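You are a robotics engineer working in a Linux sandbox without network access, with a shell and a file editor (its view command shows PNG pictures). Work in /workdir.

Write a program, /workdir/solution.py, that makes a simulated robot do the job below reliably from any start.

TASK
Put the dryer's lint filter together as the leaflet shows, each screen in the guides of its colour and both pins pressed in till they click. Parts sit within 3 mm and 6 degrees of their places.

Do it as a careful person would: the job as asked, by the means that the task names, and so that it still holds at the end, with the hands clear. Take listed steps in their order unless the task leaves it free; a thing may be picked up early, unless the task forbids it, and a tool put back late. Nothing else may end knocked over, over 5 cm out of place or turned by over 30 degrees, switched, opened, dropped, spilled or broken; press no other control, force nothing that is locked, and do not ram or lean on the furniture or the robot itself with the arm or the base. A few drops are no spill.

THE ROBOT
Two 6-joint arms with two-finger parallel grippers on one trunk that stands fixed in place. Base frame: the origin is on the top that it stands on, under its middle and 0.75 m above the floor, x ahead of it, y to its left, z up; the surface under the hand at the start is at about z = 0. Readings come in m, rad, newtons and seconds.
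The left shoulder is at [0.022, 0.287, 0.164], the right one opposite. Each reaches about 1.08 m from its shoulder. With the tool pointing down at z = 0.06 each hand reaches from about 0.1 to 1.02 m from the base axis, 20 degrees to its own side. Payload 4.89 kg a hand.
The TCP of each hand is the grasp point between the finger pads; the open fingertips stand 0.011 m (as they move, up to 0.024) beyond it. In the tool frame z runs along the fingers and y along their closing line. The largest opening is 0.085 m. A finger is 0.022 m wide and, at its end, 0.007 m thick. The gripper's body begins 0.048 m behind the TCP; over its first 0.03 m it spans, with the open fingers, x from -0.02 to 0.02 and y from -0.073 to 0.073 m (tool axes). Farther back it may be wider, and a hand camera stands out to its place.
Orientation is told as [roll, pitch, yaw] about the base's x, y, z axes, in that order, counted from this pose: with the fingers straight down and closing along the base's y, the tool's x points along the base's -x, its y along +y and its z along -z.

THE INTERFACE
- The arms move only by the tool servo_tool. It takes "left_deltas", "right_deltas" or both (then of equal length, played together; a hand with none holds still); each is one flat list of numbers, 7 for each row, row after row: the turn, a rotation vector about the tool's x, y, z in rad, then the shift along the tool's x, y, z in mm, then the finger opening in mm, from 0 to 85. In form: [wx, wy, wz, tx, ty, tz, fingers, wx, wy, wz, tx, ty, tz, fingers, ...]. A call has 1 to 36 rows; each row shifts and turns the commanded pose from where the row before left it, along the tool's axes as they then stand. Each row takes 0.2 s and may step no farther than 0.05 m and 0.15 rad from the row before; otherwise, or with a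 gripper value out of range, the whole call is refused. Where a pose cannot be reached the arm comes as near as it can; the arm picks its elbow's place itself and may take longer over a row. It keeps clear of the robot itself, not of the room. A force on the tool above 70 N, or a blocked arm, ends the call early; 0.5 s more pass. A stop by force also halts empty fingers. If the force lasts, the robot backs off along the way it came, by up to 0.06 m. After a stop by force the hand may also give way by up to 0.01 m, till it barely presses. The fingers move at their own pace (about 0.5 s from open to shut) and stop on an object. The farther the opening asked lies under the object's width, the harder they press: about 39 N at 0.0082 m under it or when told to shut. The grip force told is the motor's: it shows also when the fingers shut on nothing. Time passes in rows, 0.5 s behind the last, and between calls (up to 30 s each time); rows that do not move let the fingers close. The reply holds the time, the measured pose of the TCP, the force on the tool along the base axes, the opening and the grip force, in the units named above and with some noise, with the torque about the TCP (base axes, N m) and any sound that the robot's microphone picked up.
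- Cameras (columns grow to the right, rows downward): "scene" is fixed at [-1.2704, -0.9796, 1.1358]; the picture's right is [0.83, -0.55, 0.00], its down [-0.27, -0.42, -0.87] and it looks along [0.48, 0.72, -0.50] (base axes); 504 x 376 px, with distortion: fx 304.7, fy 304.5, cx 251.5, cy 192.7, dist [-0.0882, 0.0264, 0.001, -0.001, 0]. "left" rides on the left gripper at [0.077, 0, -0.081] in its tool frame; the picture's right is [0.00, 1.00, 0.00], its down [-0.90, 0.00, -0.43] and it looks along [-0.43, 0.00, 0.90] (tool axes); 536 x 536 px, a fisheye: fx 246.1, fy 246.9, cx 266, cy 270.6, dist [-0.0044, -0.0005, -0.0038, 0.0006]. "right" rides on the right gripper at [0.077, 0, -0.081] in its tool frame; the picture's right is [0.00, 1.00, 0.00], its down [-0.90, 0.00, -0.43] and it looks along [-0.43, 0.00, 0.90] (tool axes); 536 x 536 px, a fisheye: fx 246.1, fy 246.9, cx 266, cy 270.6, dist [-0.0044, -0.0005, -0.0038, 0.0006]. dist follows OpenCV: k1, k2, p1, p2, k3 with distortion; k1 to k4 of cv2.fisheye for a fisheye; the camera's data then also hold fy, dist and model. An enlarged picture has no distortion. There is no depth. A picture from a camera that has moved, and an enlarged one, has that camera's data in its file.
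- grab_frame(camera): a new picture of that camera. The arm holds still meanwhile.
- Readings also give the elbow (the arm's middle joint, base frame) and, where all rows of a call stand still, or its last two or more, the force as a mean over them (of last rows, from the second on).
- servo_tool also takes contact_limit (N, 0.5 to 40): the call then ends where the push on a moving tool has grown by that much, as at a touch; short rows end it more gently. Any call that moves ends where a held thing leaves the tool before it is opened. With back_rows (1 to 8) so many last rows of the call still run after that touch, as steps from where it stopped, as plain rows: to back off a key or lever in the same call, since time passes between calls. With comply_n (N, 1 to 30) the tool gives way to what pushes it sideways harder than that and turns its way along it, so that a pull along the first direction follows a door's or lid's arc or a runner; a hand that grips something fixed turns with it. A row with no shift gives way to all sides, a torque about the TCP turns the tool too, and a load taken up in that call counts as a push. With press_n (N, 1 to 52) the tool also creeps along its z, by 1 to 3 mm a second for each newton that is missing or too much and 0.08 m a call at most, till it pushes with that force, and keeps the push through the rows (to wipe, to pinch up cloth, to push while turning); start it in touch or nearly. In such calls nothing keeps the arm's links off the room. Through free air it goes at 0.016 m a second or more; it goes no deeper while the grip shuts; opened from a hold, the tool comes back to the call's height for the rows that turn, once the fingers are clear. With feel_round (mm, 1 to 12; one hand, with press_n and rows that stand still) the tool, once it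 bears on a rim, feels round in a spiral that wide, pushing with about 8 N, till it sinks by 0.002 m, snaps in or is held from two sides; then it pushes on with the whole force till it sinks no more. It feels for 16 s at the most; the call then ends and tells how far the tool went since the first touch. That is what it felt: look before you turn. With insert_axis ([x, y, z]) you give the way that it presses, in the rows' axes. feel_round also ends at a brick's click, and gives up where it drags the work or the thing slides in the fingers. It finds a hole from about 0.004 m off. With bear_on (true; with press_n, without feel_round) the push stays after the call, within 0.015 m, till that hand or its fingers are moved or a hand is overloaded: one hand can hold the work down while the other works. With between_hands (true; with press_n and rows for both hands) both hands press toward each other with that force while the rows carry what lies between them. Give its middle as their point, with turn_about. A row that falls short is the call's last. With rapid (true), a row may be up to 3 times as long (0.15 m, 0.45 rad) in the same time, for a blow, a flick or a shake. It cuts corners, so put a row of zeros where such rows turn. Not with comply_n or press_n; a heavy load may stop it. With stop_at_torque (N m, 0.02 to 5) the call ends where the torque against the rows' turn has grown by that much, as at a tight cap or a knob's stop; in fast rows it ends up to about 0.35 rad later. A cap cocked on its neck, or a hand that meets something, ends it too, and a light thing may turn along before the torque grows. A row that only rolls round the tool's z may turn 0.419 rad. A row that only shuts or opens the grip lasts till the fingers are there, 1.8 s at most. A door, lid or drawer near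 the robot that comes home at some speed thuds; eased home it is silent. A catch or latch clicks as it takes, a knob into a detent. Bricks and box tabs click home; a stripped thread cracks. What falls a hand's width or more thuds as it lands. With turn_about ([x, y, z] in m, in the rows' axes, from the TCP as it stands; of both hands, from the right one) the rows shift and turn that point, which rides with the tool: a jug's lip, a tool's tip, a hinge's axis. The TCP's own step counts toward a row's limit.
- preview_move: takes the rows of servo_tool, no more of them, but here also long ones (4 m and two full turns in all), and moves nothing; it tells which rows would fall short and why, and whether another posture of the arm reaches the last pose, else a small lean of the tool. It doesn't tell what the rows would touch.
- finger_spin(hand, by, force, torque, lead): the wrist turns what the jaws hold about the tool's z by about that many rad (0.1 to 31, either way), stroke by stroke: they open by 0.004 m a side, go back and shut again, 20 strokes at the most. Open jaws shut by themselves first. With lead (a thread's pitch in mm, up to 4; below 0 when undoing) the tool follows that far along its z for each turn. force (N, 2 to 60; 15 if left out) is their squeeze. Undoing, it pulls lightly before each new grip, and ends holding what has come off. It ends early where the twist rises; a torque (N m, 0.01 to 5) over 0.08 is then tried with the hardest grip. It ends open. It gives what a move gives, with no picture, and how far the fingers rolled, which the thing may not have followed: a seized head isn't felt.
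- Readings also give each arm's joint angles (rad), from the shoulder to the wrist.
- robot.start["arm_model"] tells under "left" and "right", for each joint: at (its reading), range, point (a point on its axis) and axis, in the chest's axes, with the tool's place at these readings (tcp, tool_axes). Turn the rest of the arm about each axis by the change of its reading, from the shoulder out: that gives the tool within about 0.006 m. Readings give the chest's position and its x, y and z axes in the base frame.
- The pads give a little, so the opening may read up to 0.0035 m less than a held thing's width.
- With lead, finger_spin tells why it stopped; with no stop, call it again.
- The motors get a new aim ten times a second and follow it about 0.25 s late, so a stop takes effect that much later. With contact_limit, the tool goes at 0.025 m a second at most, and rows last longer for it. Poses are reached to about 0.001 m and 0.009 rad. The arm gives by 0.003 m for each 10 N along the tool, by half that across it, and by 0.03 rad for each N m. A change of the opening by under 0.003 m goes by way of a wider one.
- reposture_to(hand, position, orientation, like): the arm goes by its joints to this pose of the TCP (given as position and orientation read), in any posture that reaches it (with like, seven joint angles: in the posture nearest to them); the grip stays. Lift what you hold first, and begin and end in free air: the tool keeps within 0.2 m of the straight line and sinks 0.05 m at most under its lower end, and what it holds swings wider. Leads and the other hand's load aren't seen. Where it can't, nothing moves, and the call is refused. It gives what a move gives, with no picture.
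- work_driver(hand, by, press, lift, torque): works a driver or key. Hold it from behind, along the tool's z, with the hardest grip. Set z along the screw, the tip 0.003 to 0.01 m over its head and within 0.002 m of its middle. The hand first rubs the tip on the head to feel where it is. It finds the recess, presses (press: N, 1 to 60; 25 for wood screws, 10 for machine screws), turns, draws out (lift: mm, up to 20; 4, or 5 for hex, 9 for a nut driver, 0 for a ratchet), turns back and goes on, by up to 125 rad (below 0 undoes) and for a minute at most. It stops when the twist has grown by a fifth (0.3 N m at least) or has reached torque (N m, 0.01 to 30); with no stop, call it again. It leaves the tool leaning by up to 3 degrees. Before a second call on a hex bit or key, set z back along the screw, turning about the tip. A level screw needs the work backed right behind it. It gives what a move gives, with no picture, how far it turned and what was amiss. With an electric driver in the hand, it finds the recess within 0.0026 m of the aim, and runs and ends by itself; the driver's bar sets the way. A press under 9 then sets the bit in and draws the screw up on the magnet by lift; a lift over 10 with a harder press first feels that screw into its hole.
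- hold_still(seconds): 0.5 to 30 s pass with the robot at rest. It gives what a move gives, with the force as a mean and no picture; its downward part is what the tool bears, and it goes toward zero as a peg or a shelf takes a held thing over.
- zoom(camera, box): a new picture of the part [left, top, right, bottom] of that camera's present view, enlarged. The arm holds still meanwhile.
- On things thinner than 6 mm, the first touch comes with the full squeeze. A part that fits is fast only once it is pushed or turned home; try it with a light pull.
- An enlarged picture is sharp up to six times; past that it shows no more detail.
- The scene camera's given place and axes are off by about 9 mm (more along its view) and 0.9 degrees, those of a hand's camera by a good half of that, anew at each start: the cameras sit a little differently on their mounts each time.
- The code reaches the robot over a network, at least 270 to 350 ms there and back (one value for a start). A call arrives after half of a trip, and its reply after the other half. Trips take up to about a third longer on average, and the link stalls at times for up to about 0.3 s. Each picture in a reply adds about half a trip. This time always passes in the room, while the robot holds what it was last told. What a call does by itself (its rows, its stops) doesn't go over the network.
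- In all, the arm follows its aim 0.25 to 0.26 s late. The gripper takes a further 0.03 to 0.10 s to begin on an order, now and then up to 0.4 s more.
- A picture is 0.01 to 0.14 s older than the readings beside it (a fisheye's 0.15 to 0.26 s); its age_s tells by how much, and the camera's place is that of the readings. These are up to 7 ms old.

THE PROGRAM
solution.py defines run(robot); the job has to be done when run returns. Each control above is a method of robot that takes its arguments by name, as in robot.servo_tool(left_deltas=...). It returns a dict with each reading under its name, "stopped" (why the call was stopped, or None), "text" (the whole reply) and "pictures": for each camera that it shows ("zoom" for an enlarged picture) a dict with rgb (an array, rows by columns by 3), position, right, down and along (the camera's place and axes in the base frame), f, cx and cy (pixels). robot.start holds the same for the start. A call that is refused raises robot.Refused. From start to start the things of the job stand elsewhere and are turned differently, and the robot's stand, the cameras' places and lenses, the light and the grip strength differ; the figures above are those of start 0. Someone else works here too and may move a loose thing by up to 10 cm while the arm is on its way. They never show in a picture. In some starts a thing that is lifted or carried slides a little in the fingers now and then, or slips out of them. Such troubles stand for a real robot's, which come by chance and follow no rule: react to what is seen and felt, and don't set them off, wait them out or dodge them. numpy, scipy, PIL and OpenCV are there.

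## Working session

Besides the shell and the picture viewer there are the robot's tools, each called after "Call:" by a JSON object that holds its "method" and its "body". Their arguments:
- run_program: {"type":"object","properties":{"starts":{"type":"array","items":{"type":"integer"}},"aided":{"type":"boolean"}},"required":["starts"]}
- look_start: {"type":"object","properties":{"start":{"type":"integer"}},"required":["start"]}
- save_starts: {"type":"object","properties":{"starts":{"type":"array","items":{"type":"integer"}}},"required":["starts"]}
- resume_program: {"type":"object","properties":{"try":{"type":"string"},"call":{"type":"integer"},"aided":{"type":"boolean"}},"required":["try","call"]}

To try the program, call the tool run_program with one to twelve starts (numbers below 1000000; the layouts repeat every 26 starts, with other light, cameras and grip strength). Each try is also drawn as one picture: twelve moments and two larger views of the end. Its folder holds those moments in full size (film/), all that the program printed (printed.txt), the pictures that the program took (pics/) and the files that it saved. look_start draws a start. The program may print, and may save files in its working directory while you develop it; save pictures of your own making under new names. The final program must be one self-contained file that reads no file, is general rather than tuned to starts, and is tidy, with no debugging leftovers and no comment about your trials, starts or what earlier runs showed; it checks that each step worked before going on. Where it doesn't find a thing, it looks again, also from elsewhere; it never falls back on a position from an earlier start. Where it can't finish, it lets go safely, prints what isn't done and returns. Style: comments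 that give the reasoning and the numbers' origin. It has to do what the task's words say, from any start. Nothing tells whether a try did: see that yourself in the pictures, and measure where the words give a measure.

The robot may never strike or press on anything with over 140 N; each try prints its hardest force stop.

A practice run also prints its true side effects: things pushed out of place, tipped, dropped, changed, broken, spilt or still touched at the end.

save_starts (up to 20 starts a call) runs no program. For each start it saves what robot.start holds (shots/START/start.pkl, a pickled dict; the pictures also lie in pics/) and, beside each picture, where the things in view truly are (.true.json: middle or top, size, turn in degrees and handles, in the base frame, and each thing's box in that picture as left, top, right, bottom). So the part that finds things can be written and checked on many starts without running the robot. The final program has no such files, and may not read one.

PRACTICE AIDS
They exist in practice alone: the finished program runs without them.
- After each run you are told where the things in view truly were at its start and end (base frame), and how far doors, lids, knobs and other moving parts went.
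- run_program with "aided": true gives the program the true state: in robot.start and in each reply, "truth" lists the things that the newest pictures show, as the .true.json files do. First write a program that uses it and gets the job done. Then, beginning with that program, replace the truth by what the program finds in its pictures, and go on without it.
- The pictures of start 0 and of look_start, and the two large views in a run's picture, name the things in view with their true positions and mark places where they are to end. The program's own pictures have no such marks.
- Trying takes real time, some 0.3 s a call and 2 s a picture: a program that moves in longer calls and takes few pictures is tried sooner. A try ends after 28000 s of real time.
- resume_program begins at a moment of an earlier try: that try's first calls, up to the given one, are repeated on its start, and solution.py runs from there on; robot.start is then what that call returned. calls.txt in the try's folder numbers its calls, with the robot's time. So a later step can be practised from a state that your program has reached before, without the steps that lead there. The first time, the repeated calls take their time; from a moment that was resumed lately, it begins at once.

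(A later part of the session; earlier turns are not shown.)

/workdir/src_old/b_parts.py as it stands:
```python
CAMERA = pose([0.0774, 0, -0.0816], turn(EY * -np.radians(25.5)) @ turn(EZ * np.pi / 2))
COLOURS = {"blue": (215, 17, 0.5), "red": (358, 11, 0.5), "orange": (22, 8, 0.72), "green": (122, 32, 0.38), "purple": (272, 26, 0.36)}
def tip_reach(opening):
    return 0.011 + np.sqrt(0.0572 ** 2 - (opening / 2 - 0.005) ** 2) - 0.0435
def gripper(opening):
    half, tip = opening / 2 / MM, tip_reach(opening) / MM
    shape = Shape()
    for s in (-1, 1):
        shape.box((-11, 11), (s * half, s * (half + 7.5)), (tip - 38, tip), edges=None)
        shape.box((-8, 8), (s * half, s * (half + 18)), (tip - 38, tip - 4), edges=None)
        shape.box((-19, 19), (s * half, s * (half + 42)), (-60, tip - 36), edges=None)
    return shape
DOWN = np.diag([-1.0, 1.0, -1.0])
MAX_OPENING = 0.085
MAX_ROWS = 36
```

Call:
{"method": "run_program", "body": {"starts": [0,1], "aided": true}}

```text
start 0: the program ran to its end; ended at 215 s after 139 calls; force stops 0; side effects: none; picture: runs/009_start0/film.png
truly, at the start (base frame, m): filter housing middle [0.186, 0.017, 0.026], turned -55.0 degrees; orange mesh screen middle [0.365, 0.198, 0.039], turned -90.0 degrees; green mesh screen middle [0.365, 0.308, 0.039], turned -90.0 degrees; purple mesh screen middle [0.365, 0.253, 0.039], turned -90.0 degrees; filter foam block middle [0.383, 0.085, 0.03], turned -99.0 degrees; filter foam block middle [0.142, 0.272, 0.03], turned 26.0 degrees; seal frame middle [0.261, -0.254, 0.023], turned -90.0 degrees; filter cover middle [0.391, -0.254, 0.032], turned -90.0 degrees; locking pin middle [0.38, 0.035, 0.02], turned -115.0 degrees; locking pin middle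 [0.358, 0.152, 0.02], turned 55.0 degrees; lint filter leaflet middle [0.56, 0.018, 0.133], turned -90.0 degrees; lint filter parts board middle [0.31, 0.253, 0.017], turned -90.0 degrees; cream trolley middle [0.488, 0.525, 0.382], turned -90.0 degrees; trolley castor middle [0.307, 0.433, 0.028], turned to 0.0 degrees (shut 0.0, open 360.0); lint filter fittings board middle [0.325, -0.254, 0.01], turned -90.0 degrees; trolley wheel middle [0.302, 0.433, 0.015], turned to 0.0 degrees (shut 0.0, open 360.0)
truly, at the end (base frame, m): filter housing middle [0.186, 0.017, 0.026], turned -55.0 degrees; orange mesh screen middle [0.151, 0.066, 0.038], turned -55.0 degrees; green mesh screen middle [0.365, 0.307, 0.039], turned -90.0 degrees; purple mesh screen middle [0.365, 0.252, 0.039], turned -90.0 degrees; filter foam block middle [0.168, 0.042, 0.037], turned -55.0 degrees; filter foam block middle [0.202, -0.007, 0.037], turned -56.0 degrees; seal frame middle [0.261, -0.254, 0.023], turned -90.0 degrees; filter cover middle [0.391, -0.254, 0.032], turned -90.0 degrees; locking pin middle [0.38, 0.035, 0.02], turned -115.0 degrees; locking pin middle [0.358, 0.152, 0.02], turned 55.0 degrees; lint filter parts board middle [0.31, 0.253, 0.017], turned -90.0 degrees; top white drawer unit drawer middle [0.169, -0.17, -0.111], slid to 0.0 (shut 0.0, open 0.475); lint filter fittings board middle [0.325, -0.254, 0.01], turned -90.0 degrees; lint filter leaflet middle [0.56, 0.018, 0.133], turned -90.0 degrees; trolley castor middle [0.307, 0.433, 0.028], turned to 0.0 degrees (shut 0.0, open 360.0); trolley wheel middle [0.302, 0.433, 0.015], turned to 0.0 degrees (shut 0.0, open 360.0)
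truly, parts that move: trolley castor turns from 0 (shut) to 360 (open) degrees: 0 at the start, 0 to 0 on the way, 0 at the end; trolley wheel turns from 0 (shut) to 360 (open) degrees: 0 at the start, 0 to 0 on the way, 0 at the end; top white drawer unit drawer slides from 0 (shut) to 475 (open) mm: 0 at the start, 0 to 0 on the way, 0 at the end; second white drawer unit drawer slides from 0 (shut) to 475 (open) mm: 0 at the start, 0 to 0 on the way, 0 at the end; trolley castor turns from 0 (shut) to 360 (open) degrees: 0 at the start, 0 to 0 on the way, 0 at the end; trolley wheel turns from 0 (shut) to 360 (open) degrees: 0 at the start, 0 to 0 on the way, 0 at the end; trolley castor turns from 0 (shut) to 360 (open) degrees: 0 at the start, 0 to 0 on the way, 0 at the end; trolley wheel turns from 0 (shut) to 360 (open) degrees: 0 at the start, 0 to 0 on the way, 0 at the end
no way to take the orange screen; looking again
no way to take the orange screen; looking again
no way to take the orange screen; looking again
no way to take the orange screen; looking again
no way to take the orange screen; looking again
no way to take the orange screen; looking again
no way to take the orange screen; looking again
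no way to take the orange screen; looking again
no way to take the orange screen; looking again
not fitted: orange screen, green screen, purple screen, seal frame, cover, pin, pin

start 1: the program ran to its end; ended at 372 s after 245 calls; force stops 0; side effects: none; picture: runs/009_start1/film.png
truly, at the start (base frame, m): filter housing middle [0.319, 0.026, 0.026], turned -112.0 degrees; orange mesh screen middle [0.387, 0.202, 0.039], turned -90.0 degrees; green mesh screen middle [0.388, 0.312, 0.039], turned -90.0 degrees; purple mesh screen middle [0.387, 0.257, 0.039], turned -90.0 degrees; filter foam block middle [0.077, 0.161, 0.03], turned 37.0 degrees; filter foam block middle [0.182, 0.058, 0.03], turned -162.0 degrees; seal frame middle [0.25, -0.245, 0.023], turned -91.0 degrees; filter cover middle [0.38, -0.246, 0.032], turned -91.0 degrees; locking pin middle [0.181, 0.312, 0.02], turned -141.0 degrees; locking pin middle [0.277, 0.189, 0.028], turned 37.0 degrees; lint filter leaflet middle [0.56, 0.018, 0.133], turned -90.0 degrees; cream trolley middle [0.488, 0.525, 0.382], turned -90.0 degrees; lint filter parts board middle [0.332, 0.258, 0.017], turned -90.0 degrees; trolley castor middle [0.307, 0.433, 0.028], turned to 0.0 degrees (shut 0.0, open 360.0); trolley wheel middle [0.302, 0.433, 0.015], turned to 0.0 degrees (shut 0.0, open 360.0); lint filter fittings board middle [0.314, -0.245, 0.01], turned -91.0 degrees
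truly, at the end (base frame, m): filter housing middle [0.319, 0.025, 0.026], turned -111.0 degrees; orange mesh screen middle [0.34, 0.081, 0.038], turned 69.0 degrees; green mesh screen middle [0.319, 0.025, 0.038], turned -111.0 degrees; purple mesh screen middle [0.387, 0.257, 0.039], turned -90.0 degrees; filter foam block middle [0.329, 0.052, 0.037], turned 69.0 degrees; filter foam block middle [0.309, -0.003, 0.037], turned 69.0 degrees; seal frame middle [0.25, -0.245, 0.023], turned -91.0 degrees; filter cover middle [0.38, -0.246, 0.032], turned -91.0 degrees; locking pin middle [0.181, 0.312, 0.02], turned -141.0 degrees; locking pin middle [0.277, 0.189, 0.028], turned 37.0 degrees; lint filter leaflet middle [0.56, 0.018, 0.133], turned -90.0 degrees; lint filter parts board middle [0.332, 0.258, 0.017], turned -90.0 degrees; lint filter fittings board middle [0.314, -0.245, 0.01], turned -91.0 degrees; top white drawer unit drawer middle [0.169, -0.17, -0.111], slid to 0.0 (shut 0.0, open 0.475); trolley castor middle [0.307, 0.433, 0.028], turned to 0.0 degrees (shut 0.0, open 360.0); trolley wheel middle [0.302, 0.433, 0.015], turned to 0.0 degrees (shut 0.0, open 360.0)
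truly, parts that move: trolley castor turns from 0 (shut) to 360 (open) degrees: 0 at the start, 0 to 0 on the way, 0 at the end; trolley wheel turns from 0 (shut) to 360 (open) degrees: 0 at the start, 0 to 0 on the way, 0 at the end; top white drawer unit drawer slides from 0 (shut) to 475 (open) mm: 0 at the start, 0 to 0 on the way, 0 at the end; right white cupboard door turns from 0 (shut) to 108 (open) degrees: 0 at the start, 0 to 0 on the way, 0 at the end; second white drawer unit drawer slides from 0 (shut) to 475 (open) mm: 0 at the start, 0 to 0 on the way, 0 at the end; trolley wheel turns from 0 (shut) to 360 (open) degrees: 0 at the start, 0 to 0 on the way, 0 at the end; trolley wheel turns from 0 (shut) to 360 (open) degrees: 0 at the start, 0 to 0 on the way, 0 at the end
no way to take the green screen; looking again
no way to take the green screen; looking again
no way to take the green screen; looking again
no way to take the green screen; looking again
no way to take the green screen; looking again
not fitted: green screen, purple screen, seal frame, cover, pin, pin
```

```bash
cd /workdir && ls && wc -l src/* && cat build.sh && cat src/a_geom.py src/b_parts.py
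```

```text
build.sh
lay.py
lay.txt
lib.py
m006.pkl
m18.npy
mall.pkl
mall2.pkl
mont.py
pics
runs
shots
show.py
solution.py
src
src_old
start0
t1.py
t10.py
t11.py
t12.py
t13.py
t14.py
t15.py
t16.py
t2.py
t3.py
t4.py
t5.py
t6.py
t7.py
t8.py
t9.py
v
  176 src/a_geom.py
  152 src/b_parts.py
  341 src/c_view.py
  174 src/d_arm.py
   27 src/e1.py
   31 src/e2.py
   29 src/e3.py
   48 src/e_base.py
   43 src/e_eye.py
  244 src/e_scene.py
  290 src/f_job.py
   59 src/z_debug.py
 1614 total
#!/bin/bash
cd /workdir
if [ "$1" = final ]; then cat src/{a_geom,b_parts,c_view,d_arm,e_scene,f_job}.py | grep -v '# DBG$' > solution.py
else cat src/{a_geom,b_parts,c_view,d_arm,e_scene,f_job,z_debug}.py > solution.py; fi
python3 -c "exec(open('/workdir/solution.py').read())" && wc -l solution.py
import functools
import itertools

import cv2
import numpy as np
from scipy import ndimage
from scipy.spatial import ConvexHull
from scipy.spatial.transform import Rotation

MM = 1e-3
EX, EY, EZ = np.eye(3)


# ---------------------------------------------------------------- poses (4 x 4, metres)

def pose(position=(0, 0, 0), rotation=np.eye(3)):
    out = np.eye(4)
    out[:3, :3], out[:3, 3] = rotation, position
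    return out


def turn(vector):
    return Rotation.from_rotvec(np.array(vector, float)).as_matrix()


def turn_of(rotation):
    return Rotation.from_matrix(np.array(rotation[:3, :3])).as_rotvec()


def inv(frame):
    return pose(-frame[:3, :3].T @ frame[:3, 3], frame[:3, :3].T)


def carry(frame, points):
    return points @ frame[:3, :3].T + frame[:3, 3]


def unit(vectors):
    return vectors / (np.linalg.norm(vectors, axis=-1, keepdims=True) + 1e-12)


def shifted(frame, step):
    return pose(frame[:3, 3] + step, frame[:3, :3])


def at_height(frame, z):
    return shifted(frame, EZ * (z - frame[2, 3]))


def nudged(frame, step):
    """The frame shifted by step[:3] and turned about its own origin by step[3:] (outer axes)."""
    return pose(frame[:3, 3] + step[:3], turn(step[3:]) @ frame[:3, :3])


def gap(frame, goal):
    """The step that nudges frame onto goal."""
    return np.r_[goal[:3, 3] - frame[:3, 3], turn_of(goal[:3, :3] @ frame[:3, :3].T)]


def apart(frame, other):
    return np.linalg.norm(frame[:3, 3] - other[:3, 3])


def wrap(angle):
    return (angle + np.pi) % (2 * np.pi) - np.pi


# ---------------------------------------------------------------- shapes

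class Shape:
    """A rigid thing as convex solids (they hide what is behind them) and points on its edges.

    The builders take millimetres. An edge point carries the normals of the two faces that meet
    there and the edge's rounding, so the outline can be worked out for any point of view.
    """

    def __init__(self, colour=None):
        self.colour = colour
        self.solids = []
        self.corners = np.zeros((0, 3))
        self.edges = np.zeros((0, 10))

    def edge(self, point, first, second, rounding=0.0):
        self.edges = np.vstack([self.edges, np.r_[np.asarray(point) * MM, first, second, rounding * MM]])

    def _line(self, start, end, first, second, rounding):
        # A point every 4 mm; the last millimetres are left out because corners are rounded.
        length = np.linalg.norm(end - start)
        count = max(1, int(length / 4))
        for share in (np.arange(count) + 0.5) / count:
            along = rounding + share * (length - 2 * rounding)
            self.edge(start + (end - start) * along / length, first, second, rounding)

    def _box_edges(self, low, high, rounding, top_only, hole_axis=None):
        for run in range(3):
            a, b = (run + 1) % 3, (run + 2) % 3
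            for sign_a, sign_b in itertools.product((-1, 1), repeat=2):
                side = sign_a * np.eye(3)[a] + sign_b * np.eye(3)[b]
                if run == hole_axis or (top_only and side[2] <= 0):
                    continue
                start = np.where(side > 0, high, low)
                end = np.where(np.arange(3) == run, high, start)
                normals = [side * np.eye(3)[k] * (1 if hole_axis in (None, k) else -1) for k in (a, b)]
                self._line(start, end, *normals, rounding)

    def box(self, xs, ys, zs, rounding=0.0, edges="all"):
        low, high = np.sort(np.array([xs, ys, zs], float), axis=1).T
        self.solids.append((np.vstack([np.eye(3), -np.eye(3)]), np.r_[high, -low] * MM))
        self.corners = np.vstack([self.corners, np.array(list(itertools.product(xs, ys, zs))) * MM])
        if edges:
            self._box_edges(low, high, rounding, edges == "top")
        return self

    def ring(self, xs, ys, zs, bars, rounding=0.0, edges="all", inner=True):
        """A box with a window through it; bars is the width left on each axis, 0 on the window's."""
        spans, bars = np.array([xs, ys, zs], float), np.array(bars, float)
        for axis in np.flatnonzero(bars):
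            for end, sign in ((0, 1), (1, -1)):
                bar = spans.copy()
                bar[axis] = spans[axis, end], spans[axis, end] + sign * bars[axis]
                self.box(*bar, edges=None)
        low, high = spans.T
        self._box_edges(low, high, rounding, edges == "top")
        if inner:
            self._box_edges(low + bars, high - bars, rounding, edges == "top", int(np.argmin(bars)))
        return self

    def circle(self, x, z, radius, face, rounding=0.0, hole=False):
        for angle in np.linspace(0, 2 * np.pi, max(12, int(3 * radius)), endpoint=False):
            out = turn(EZ * angle) @ EX
            self.edge(np.array([x, 0, z]) + radius * out, face * EZ, -out if hole else out, rounding)
        return self

    def post(self, x, zs, radius, sides=False):
        """An upright cylinder, taken as a prism of 24 faces."""
        angles = np.linspace(0, 2 * np.pi, 24, endpoint=False)
        outs = np.c_[np.cos(angles), np.sin(angles), np.zeros(24)]
        self.solids.append((np.vstack([outs, EZ, -EZ]), np.r_[radius + outs[:, 0] * x, zs[1], -zs[0]] * MM))
        for z in zs:
            self.corners = np.vstack([self.corners, (outs[::2] * radius + [x, 0, z]) * MM])
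        if sides:
            for first, second in zip(outs, np.roll(outs, 1, axis=0)):
                for z in np.arange(zs[0] + 3, zs[1] - 2, 2.0):
                    self.edge(unit(first + second) * radius + [x, 0, z], first, second)
        return self

    def outline(self, eye):
        """Edge points that face the eye: place, direction across the edge, and whether on the silhouette."""
        point, first, second, rounding = np.split(self.edges, [3, 6, 9], axis=1)
        sight = unit(eye - point)
        facing = np.c_[np.sum(first * sight, 1), np.sum(second * sight, 1)] > 0
        rim = facing[:, 0] != facing[:, 1]
        crease = facing.all(1) & (np.sum(first * second, 1) < 0.5)
        across = unit(np.cross(np.cross(first, second), sight))
        across *= np.sign(np.sum(across * (first + second), 1) + 1e-9)[:, None]
        point = point + rounding * (np.where(rim[:, None], across, unit(first + second)) - first - second)
        keep = rim if self.colour else rim | crease
        return point[keep], across[keep], rim[keep]

    def hides(self, points, eye, margin=0.0):
        """Which points lie behind (or in) the solids grown by margin, seen from the eye."""
        hidden = np.zeros(len(points), bool)
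        for normals, offsets in self.solids:
            room = offsets + margin - points @ normals.T
            rate = (eye - points) @ normals.T
            share = room / np.where(np.abs(rate) < 1e-9, 1e-9, rate)
            enter = np.where(rate <= -1e-9, share, 0).max(1)
            leave = np.where(rate > -1e-9, share, 1).min(1)
            hidden |= np.maximum(enter, 0) < np.minimum(leave, 1)
        return hidden

    def distance(self, points):
        """How far each point is outside the nearest solid (a lower bound; below 0 inside)."""
        return np.min([(points @ normals.T - offsets).max(1) for normals, offsets in self.solids], axis=0)


# ---------------------------------------------------------------- the hand and the parts
# Sizes are in mm. Those of the hand come from the robot's description, those of the parts and of
# the fingers' backs were measured on enlarged pictures.

DOWN = np.diag([-1.0, 1.0, -1.0])
CAMERA = pose([0.0774, 0, -0.0816], turn(EY * -np.radians(25.5)) @ turn(EZ * np.pi / 2))
MAX_OPENING = 0.085
MAX_ROWS = 36
BOARD = 8 * MM
# The force that counts as a touch (N): five times the noise of the readings.
TOUCH = 3.5

# Hue, its spread (degrees) and least saturation. Orange is told from wood by its saturation.
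COLOURS = {"blue": (215, 17, 0.5), "red": (358, 11, 0.5), "orange": (22, 8, 0.72),
           "green": (122, 32, 0.38), "purple": (272, 26, 0.36)}


def tip_reach(opening):
    """How far the fingertips stand beyond the TCP: they swing on 57 mm links, from 11 to 24 mm."""
    return np.sqrt(0.0572 ** 2 - (opening / 2 - 0.005) ** 2) - 0.0325


@functools.cache
def gripper(opening):
    half, tip = opening / 2 / MM, tip_reach(opening) / MM
    shape = Shape().box((-20, 20), (-73, 73), (-78, -48))
    for side in (-1, 1):
        for width, thick, first, last in ((11, 7.5, 0, 38), (7, 12, 7, 18), (7, 16, 18, 38), (19, 32, 38, 72)):
            shape.box((-width, width), (side * half, side * (half + thick)), (tip - last, tip - first))
    return shape


def pad_edges():
    """What the camera sees of the wide open pads: far edge, tip, and the light stripe on the near side."""
    shape = Shape()
    for side in (-1, 1):
        flip, out = np.array([1, side, 1]), side * EY
        for start, end, first, second in (((-10.7, 42.7, -20), (-10.7, 42.7, 5), -EX, -out),
                                          ((-6, 42.7, 11.2), (6, 42.7, 11.2), EZ, -out),
                                          ((10.7, 44.5, -24), (10.7, 44.5, 6), EX, -out),
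                                          ((10.7, 49.7, -24), (10.7, 49.7, 2), EX, out),
                                          ((10.7, 45, -26), (10.7, 49.3, -26), EX, -EZ)):
            for point in np.linspace(start, end, 10):
                shape.edge(point * flip, first, second)
    return shape


def housing_shape():
    """Origin under its middle, x from the orange guides to the purple ones."""
    shape = Shape().ring((-84, 84), (-44, 44), (0, 52), (4, 4, 0), 0.5, "top")
    shape.ring((-94, 94), (-54, 54), (36, 40), (10, 10, 0), 0.5, "top", inner=False)
    for end in (-1, 1):
        shape.post(106 * end, (0, 46), 12).circle(106 * end, 46, 12, 1).circle(106 * end, 46, 4.6, 1, hole=True)
        for side in (-1, 1):
            for guide in (-60, 0, 60):
                shape.box((guide + 2.7 * side, guide + 6.6 * side), (34 * end, 41 * end), (4, 52), 0.7, "top")
            for bay in (-30, 30):
                shape.box((bay + 13 * side, bay + 16 * side), (16 * end, 30 * end), (4, 29), 0.7, "top")
    return shape


def cover_shape():
    shape = Shape().box((-89, 89), (-49, 49), (0, 29), 0.5).box((-35, 35), (-7, 7), (29, 47), 2.5, "top")
    for end in (-1, 1):
        shape.post(106 * end, (0, 6), 12).circle(106 * end, 6, 12, 1).circle(106 * end, 6, 5.4, 1, hole=True)
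    return shape


def screen_shape(colour):
    return Shape(colour).ring((-2, 2), (-39, 39), (-31, 31), (0, 6, 10), 0.7)


# Points on the hand behind the fingers (its body and the camera), and round a joint of the wrist.
BULK = (Shape().box((-34, 34), (-34, 34), (-190, -85)).box((30, 100), (-23, 23), (-112, -70)).edges[::3, :3])
JOINT = 0.058 * unit(np.array([step for step in itertools.product((-1, 0, 1), repeat=3) if any(step)], float))
PADS, HOUSING, COVER = pad_edges(), housing_shape(), cover_shape()
FOAM = Shape("blue").box((-12, 12), (-39, 39), (-30, 30), 2.5)
SEAL = Shape("black").ring((-92.5, 92.5), (-52.5, 52.5), (-3, 3), (7, 7, 0), 0.8)
PIN = (Shape("red").post(0, (-20, 4), 4, sides=True).post(0, (4, 19), 10.5, sides=True)
       .circle(0, -20, 4, -1, 1.5).circle(0, 4, 10.5, -1, 1).circle(0, 19, 10.5, 1, 2))


# ---------------------------------------------------------------- the leaflet

class Grasp:
    """A way to hold a part: the tool's pose in the part's frame.

    The fingers close along closing on width, with their tips at tip (mm), and point down the part
    but for lean (degrees). They still hold if they get spare mm less deep. cost ranks the ways.
    """

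    def __init__(self, closing, way, width, tip, lean, spare, cost):
        self.width, self.spare, self.cost = width * MM, spare * MM, cost
        along = turn(closing * np.radians(lean)) @ -EZ
        self.tool = pose(np.array(tip) * MM - tip_reach(self.width) * along,
                         np.c_[np.cross(way * closing, along), way * closing, along])
        # 8 mm a side covers any error of the pictures; 2.5 mm a side is all the room between the blocks.
        self.wide, self.loose = min(self.width + 16 * MM, MAX_OPENING), self.width + 5 * MM


def grasps(closing, width, tip, leans, spare, cost=0.0):
    return [Grasp(closing, way, width, tip, lean, spare, cost) for lean in leans for way in (-1, 1)]


def lying_grasps(width, low, height, spare):
    """Slanted holds on a part that lies on its -x side, so that a quarter turn of the hand stands it up.

    The lower corner of the pads, 11 mm from their middle, comes down to low (mm) under the part's axis.
    """
    return [grasp for lean in (25, 35, 45, 55, 65)
            for grasp in grasps(EY, width, (11 * np.cos(np.radians(lean)) - low, 0, height), [lean], spare, 3.0)]


class Part:
    """A part and its seat in the housing (mm).

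    depth is its way from the first edge that it may meet down to the seat; it is guided well enough
    to be let go from fall above the seat. spins are the turns about its upright that change nothing,
    twins all such turns.
    """

    def __init__(self, name, shape, seat, depth, fall, holds, spins=2, reversible=True):
        self.name, self.shape, self.grasps = name, shape, holds
        self.seat, self.depth, self.fall = pose(np.array(seat) * MM), depth * MM, fall * MM
        self.spins = [pose(rotation=turn(EZ * 2 * np.pi * k / spins)) for k in range(spins)]
        self.twins = self.spins + [spin @ pose(rotation=turn(EX * np.pi)) for spin in self.spins if reversible]
        self.frame = None
        self.placed = False

    def error(self, frame, goal):
        """The step from frame to goal, for the twin of frame that needs the least turn."""
        return min((gap(frame @ twin, goal) for twin in self.twins), key=lambda step: np.linalg.norm(step[3:]))


def leaflet():
    """The parts in the leaflet's order: foam blocks, screens, seal frame, cover, pins."""
    slight, steep = (0, -15, 15), (0, -15, 15, -30, 30, -45, 45)
    foam = (grasps(EX, 24, (0, 0, 5), steep, 10) + grasps(EY, 78, (0, 0, 10), steep[:5], 6, 2.0)
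            + lying_grasps(78, 9, 9, 7))
    screen = grasps(EX, 4, (0, 0, 14), steep, 7) + lying_grasps(78, 1.4, 14, 1.5)
    # The seal is held by a short bar, because the blocks leave no room for a finger at the long ones.
    seal = grasps(EX, 7, (89, 0, -4), slight, 3) + grasps(EX, 7, (89, 0, -1), [0], 1, 2.0)
    cover = grasps(EY, 14, (0, 0, 31), [0], 5) + grasps(EY, 14, (0, 0, 34), slight[1:], 3)
    pin = grasps(EY, 21, (0, 0, 5), steep[:5], 5) + lying_grasps(21, 9, 4, 4)
    return [*(Part("foam block", FOAM, (x, 0, 34), 48, 20, foam) for x in (-30, 30)),
            *(Part(f"{colour} screen", screen_shape(colour), (x, 0, 35), 48, 24, screen)
              for colour, x in (("orange", -60), ("green", 0), ("purple", 60))),
            Part("seal frame", SEAL, (0, 0, 43), 12, 16, seal),
            Part("cover", COVER, (0, 0, 46), 6, 2.5, cover, reversible=False),
            *(Part("pin", PIN, (x, 0, 48), 24, 14, pin, spins=24, reversible=False) for x in (-106, 106))]
```

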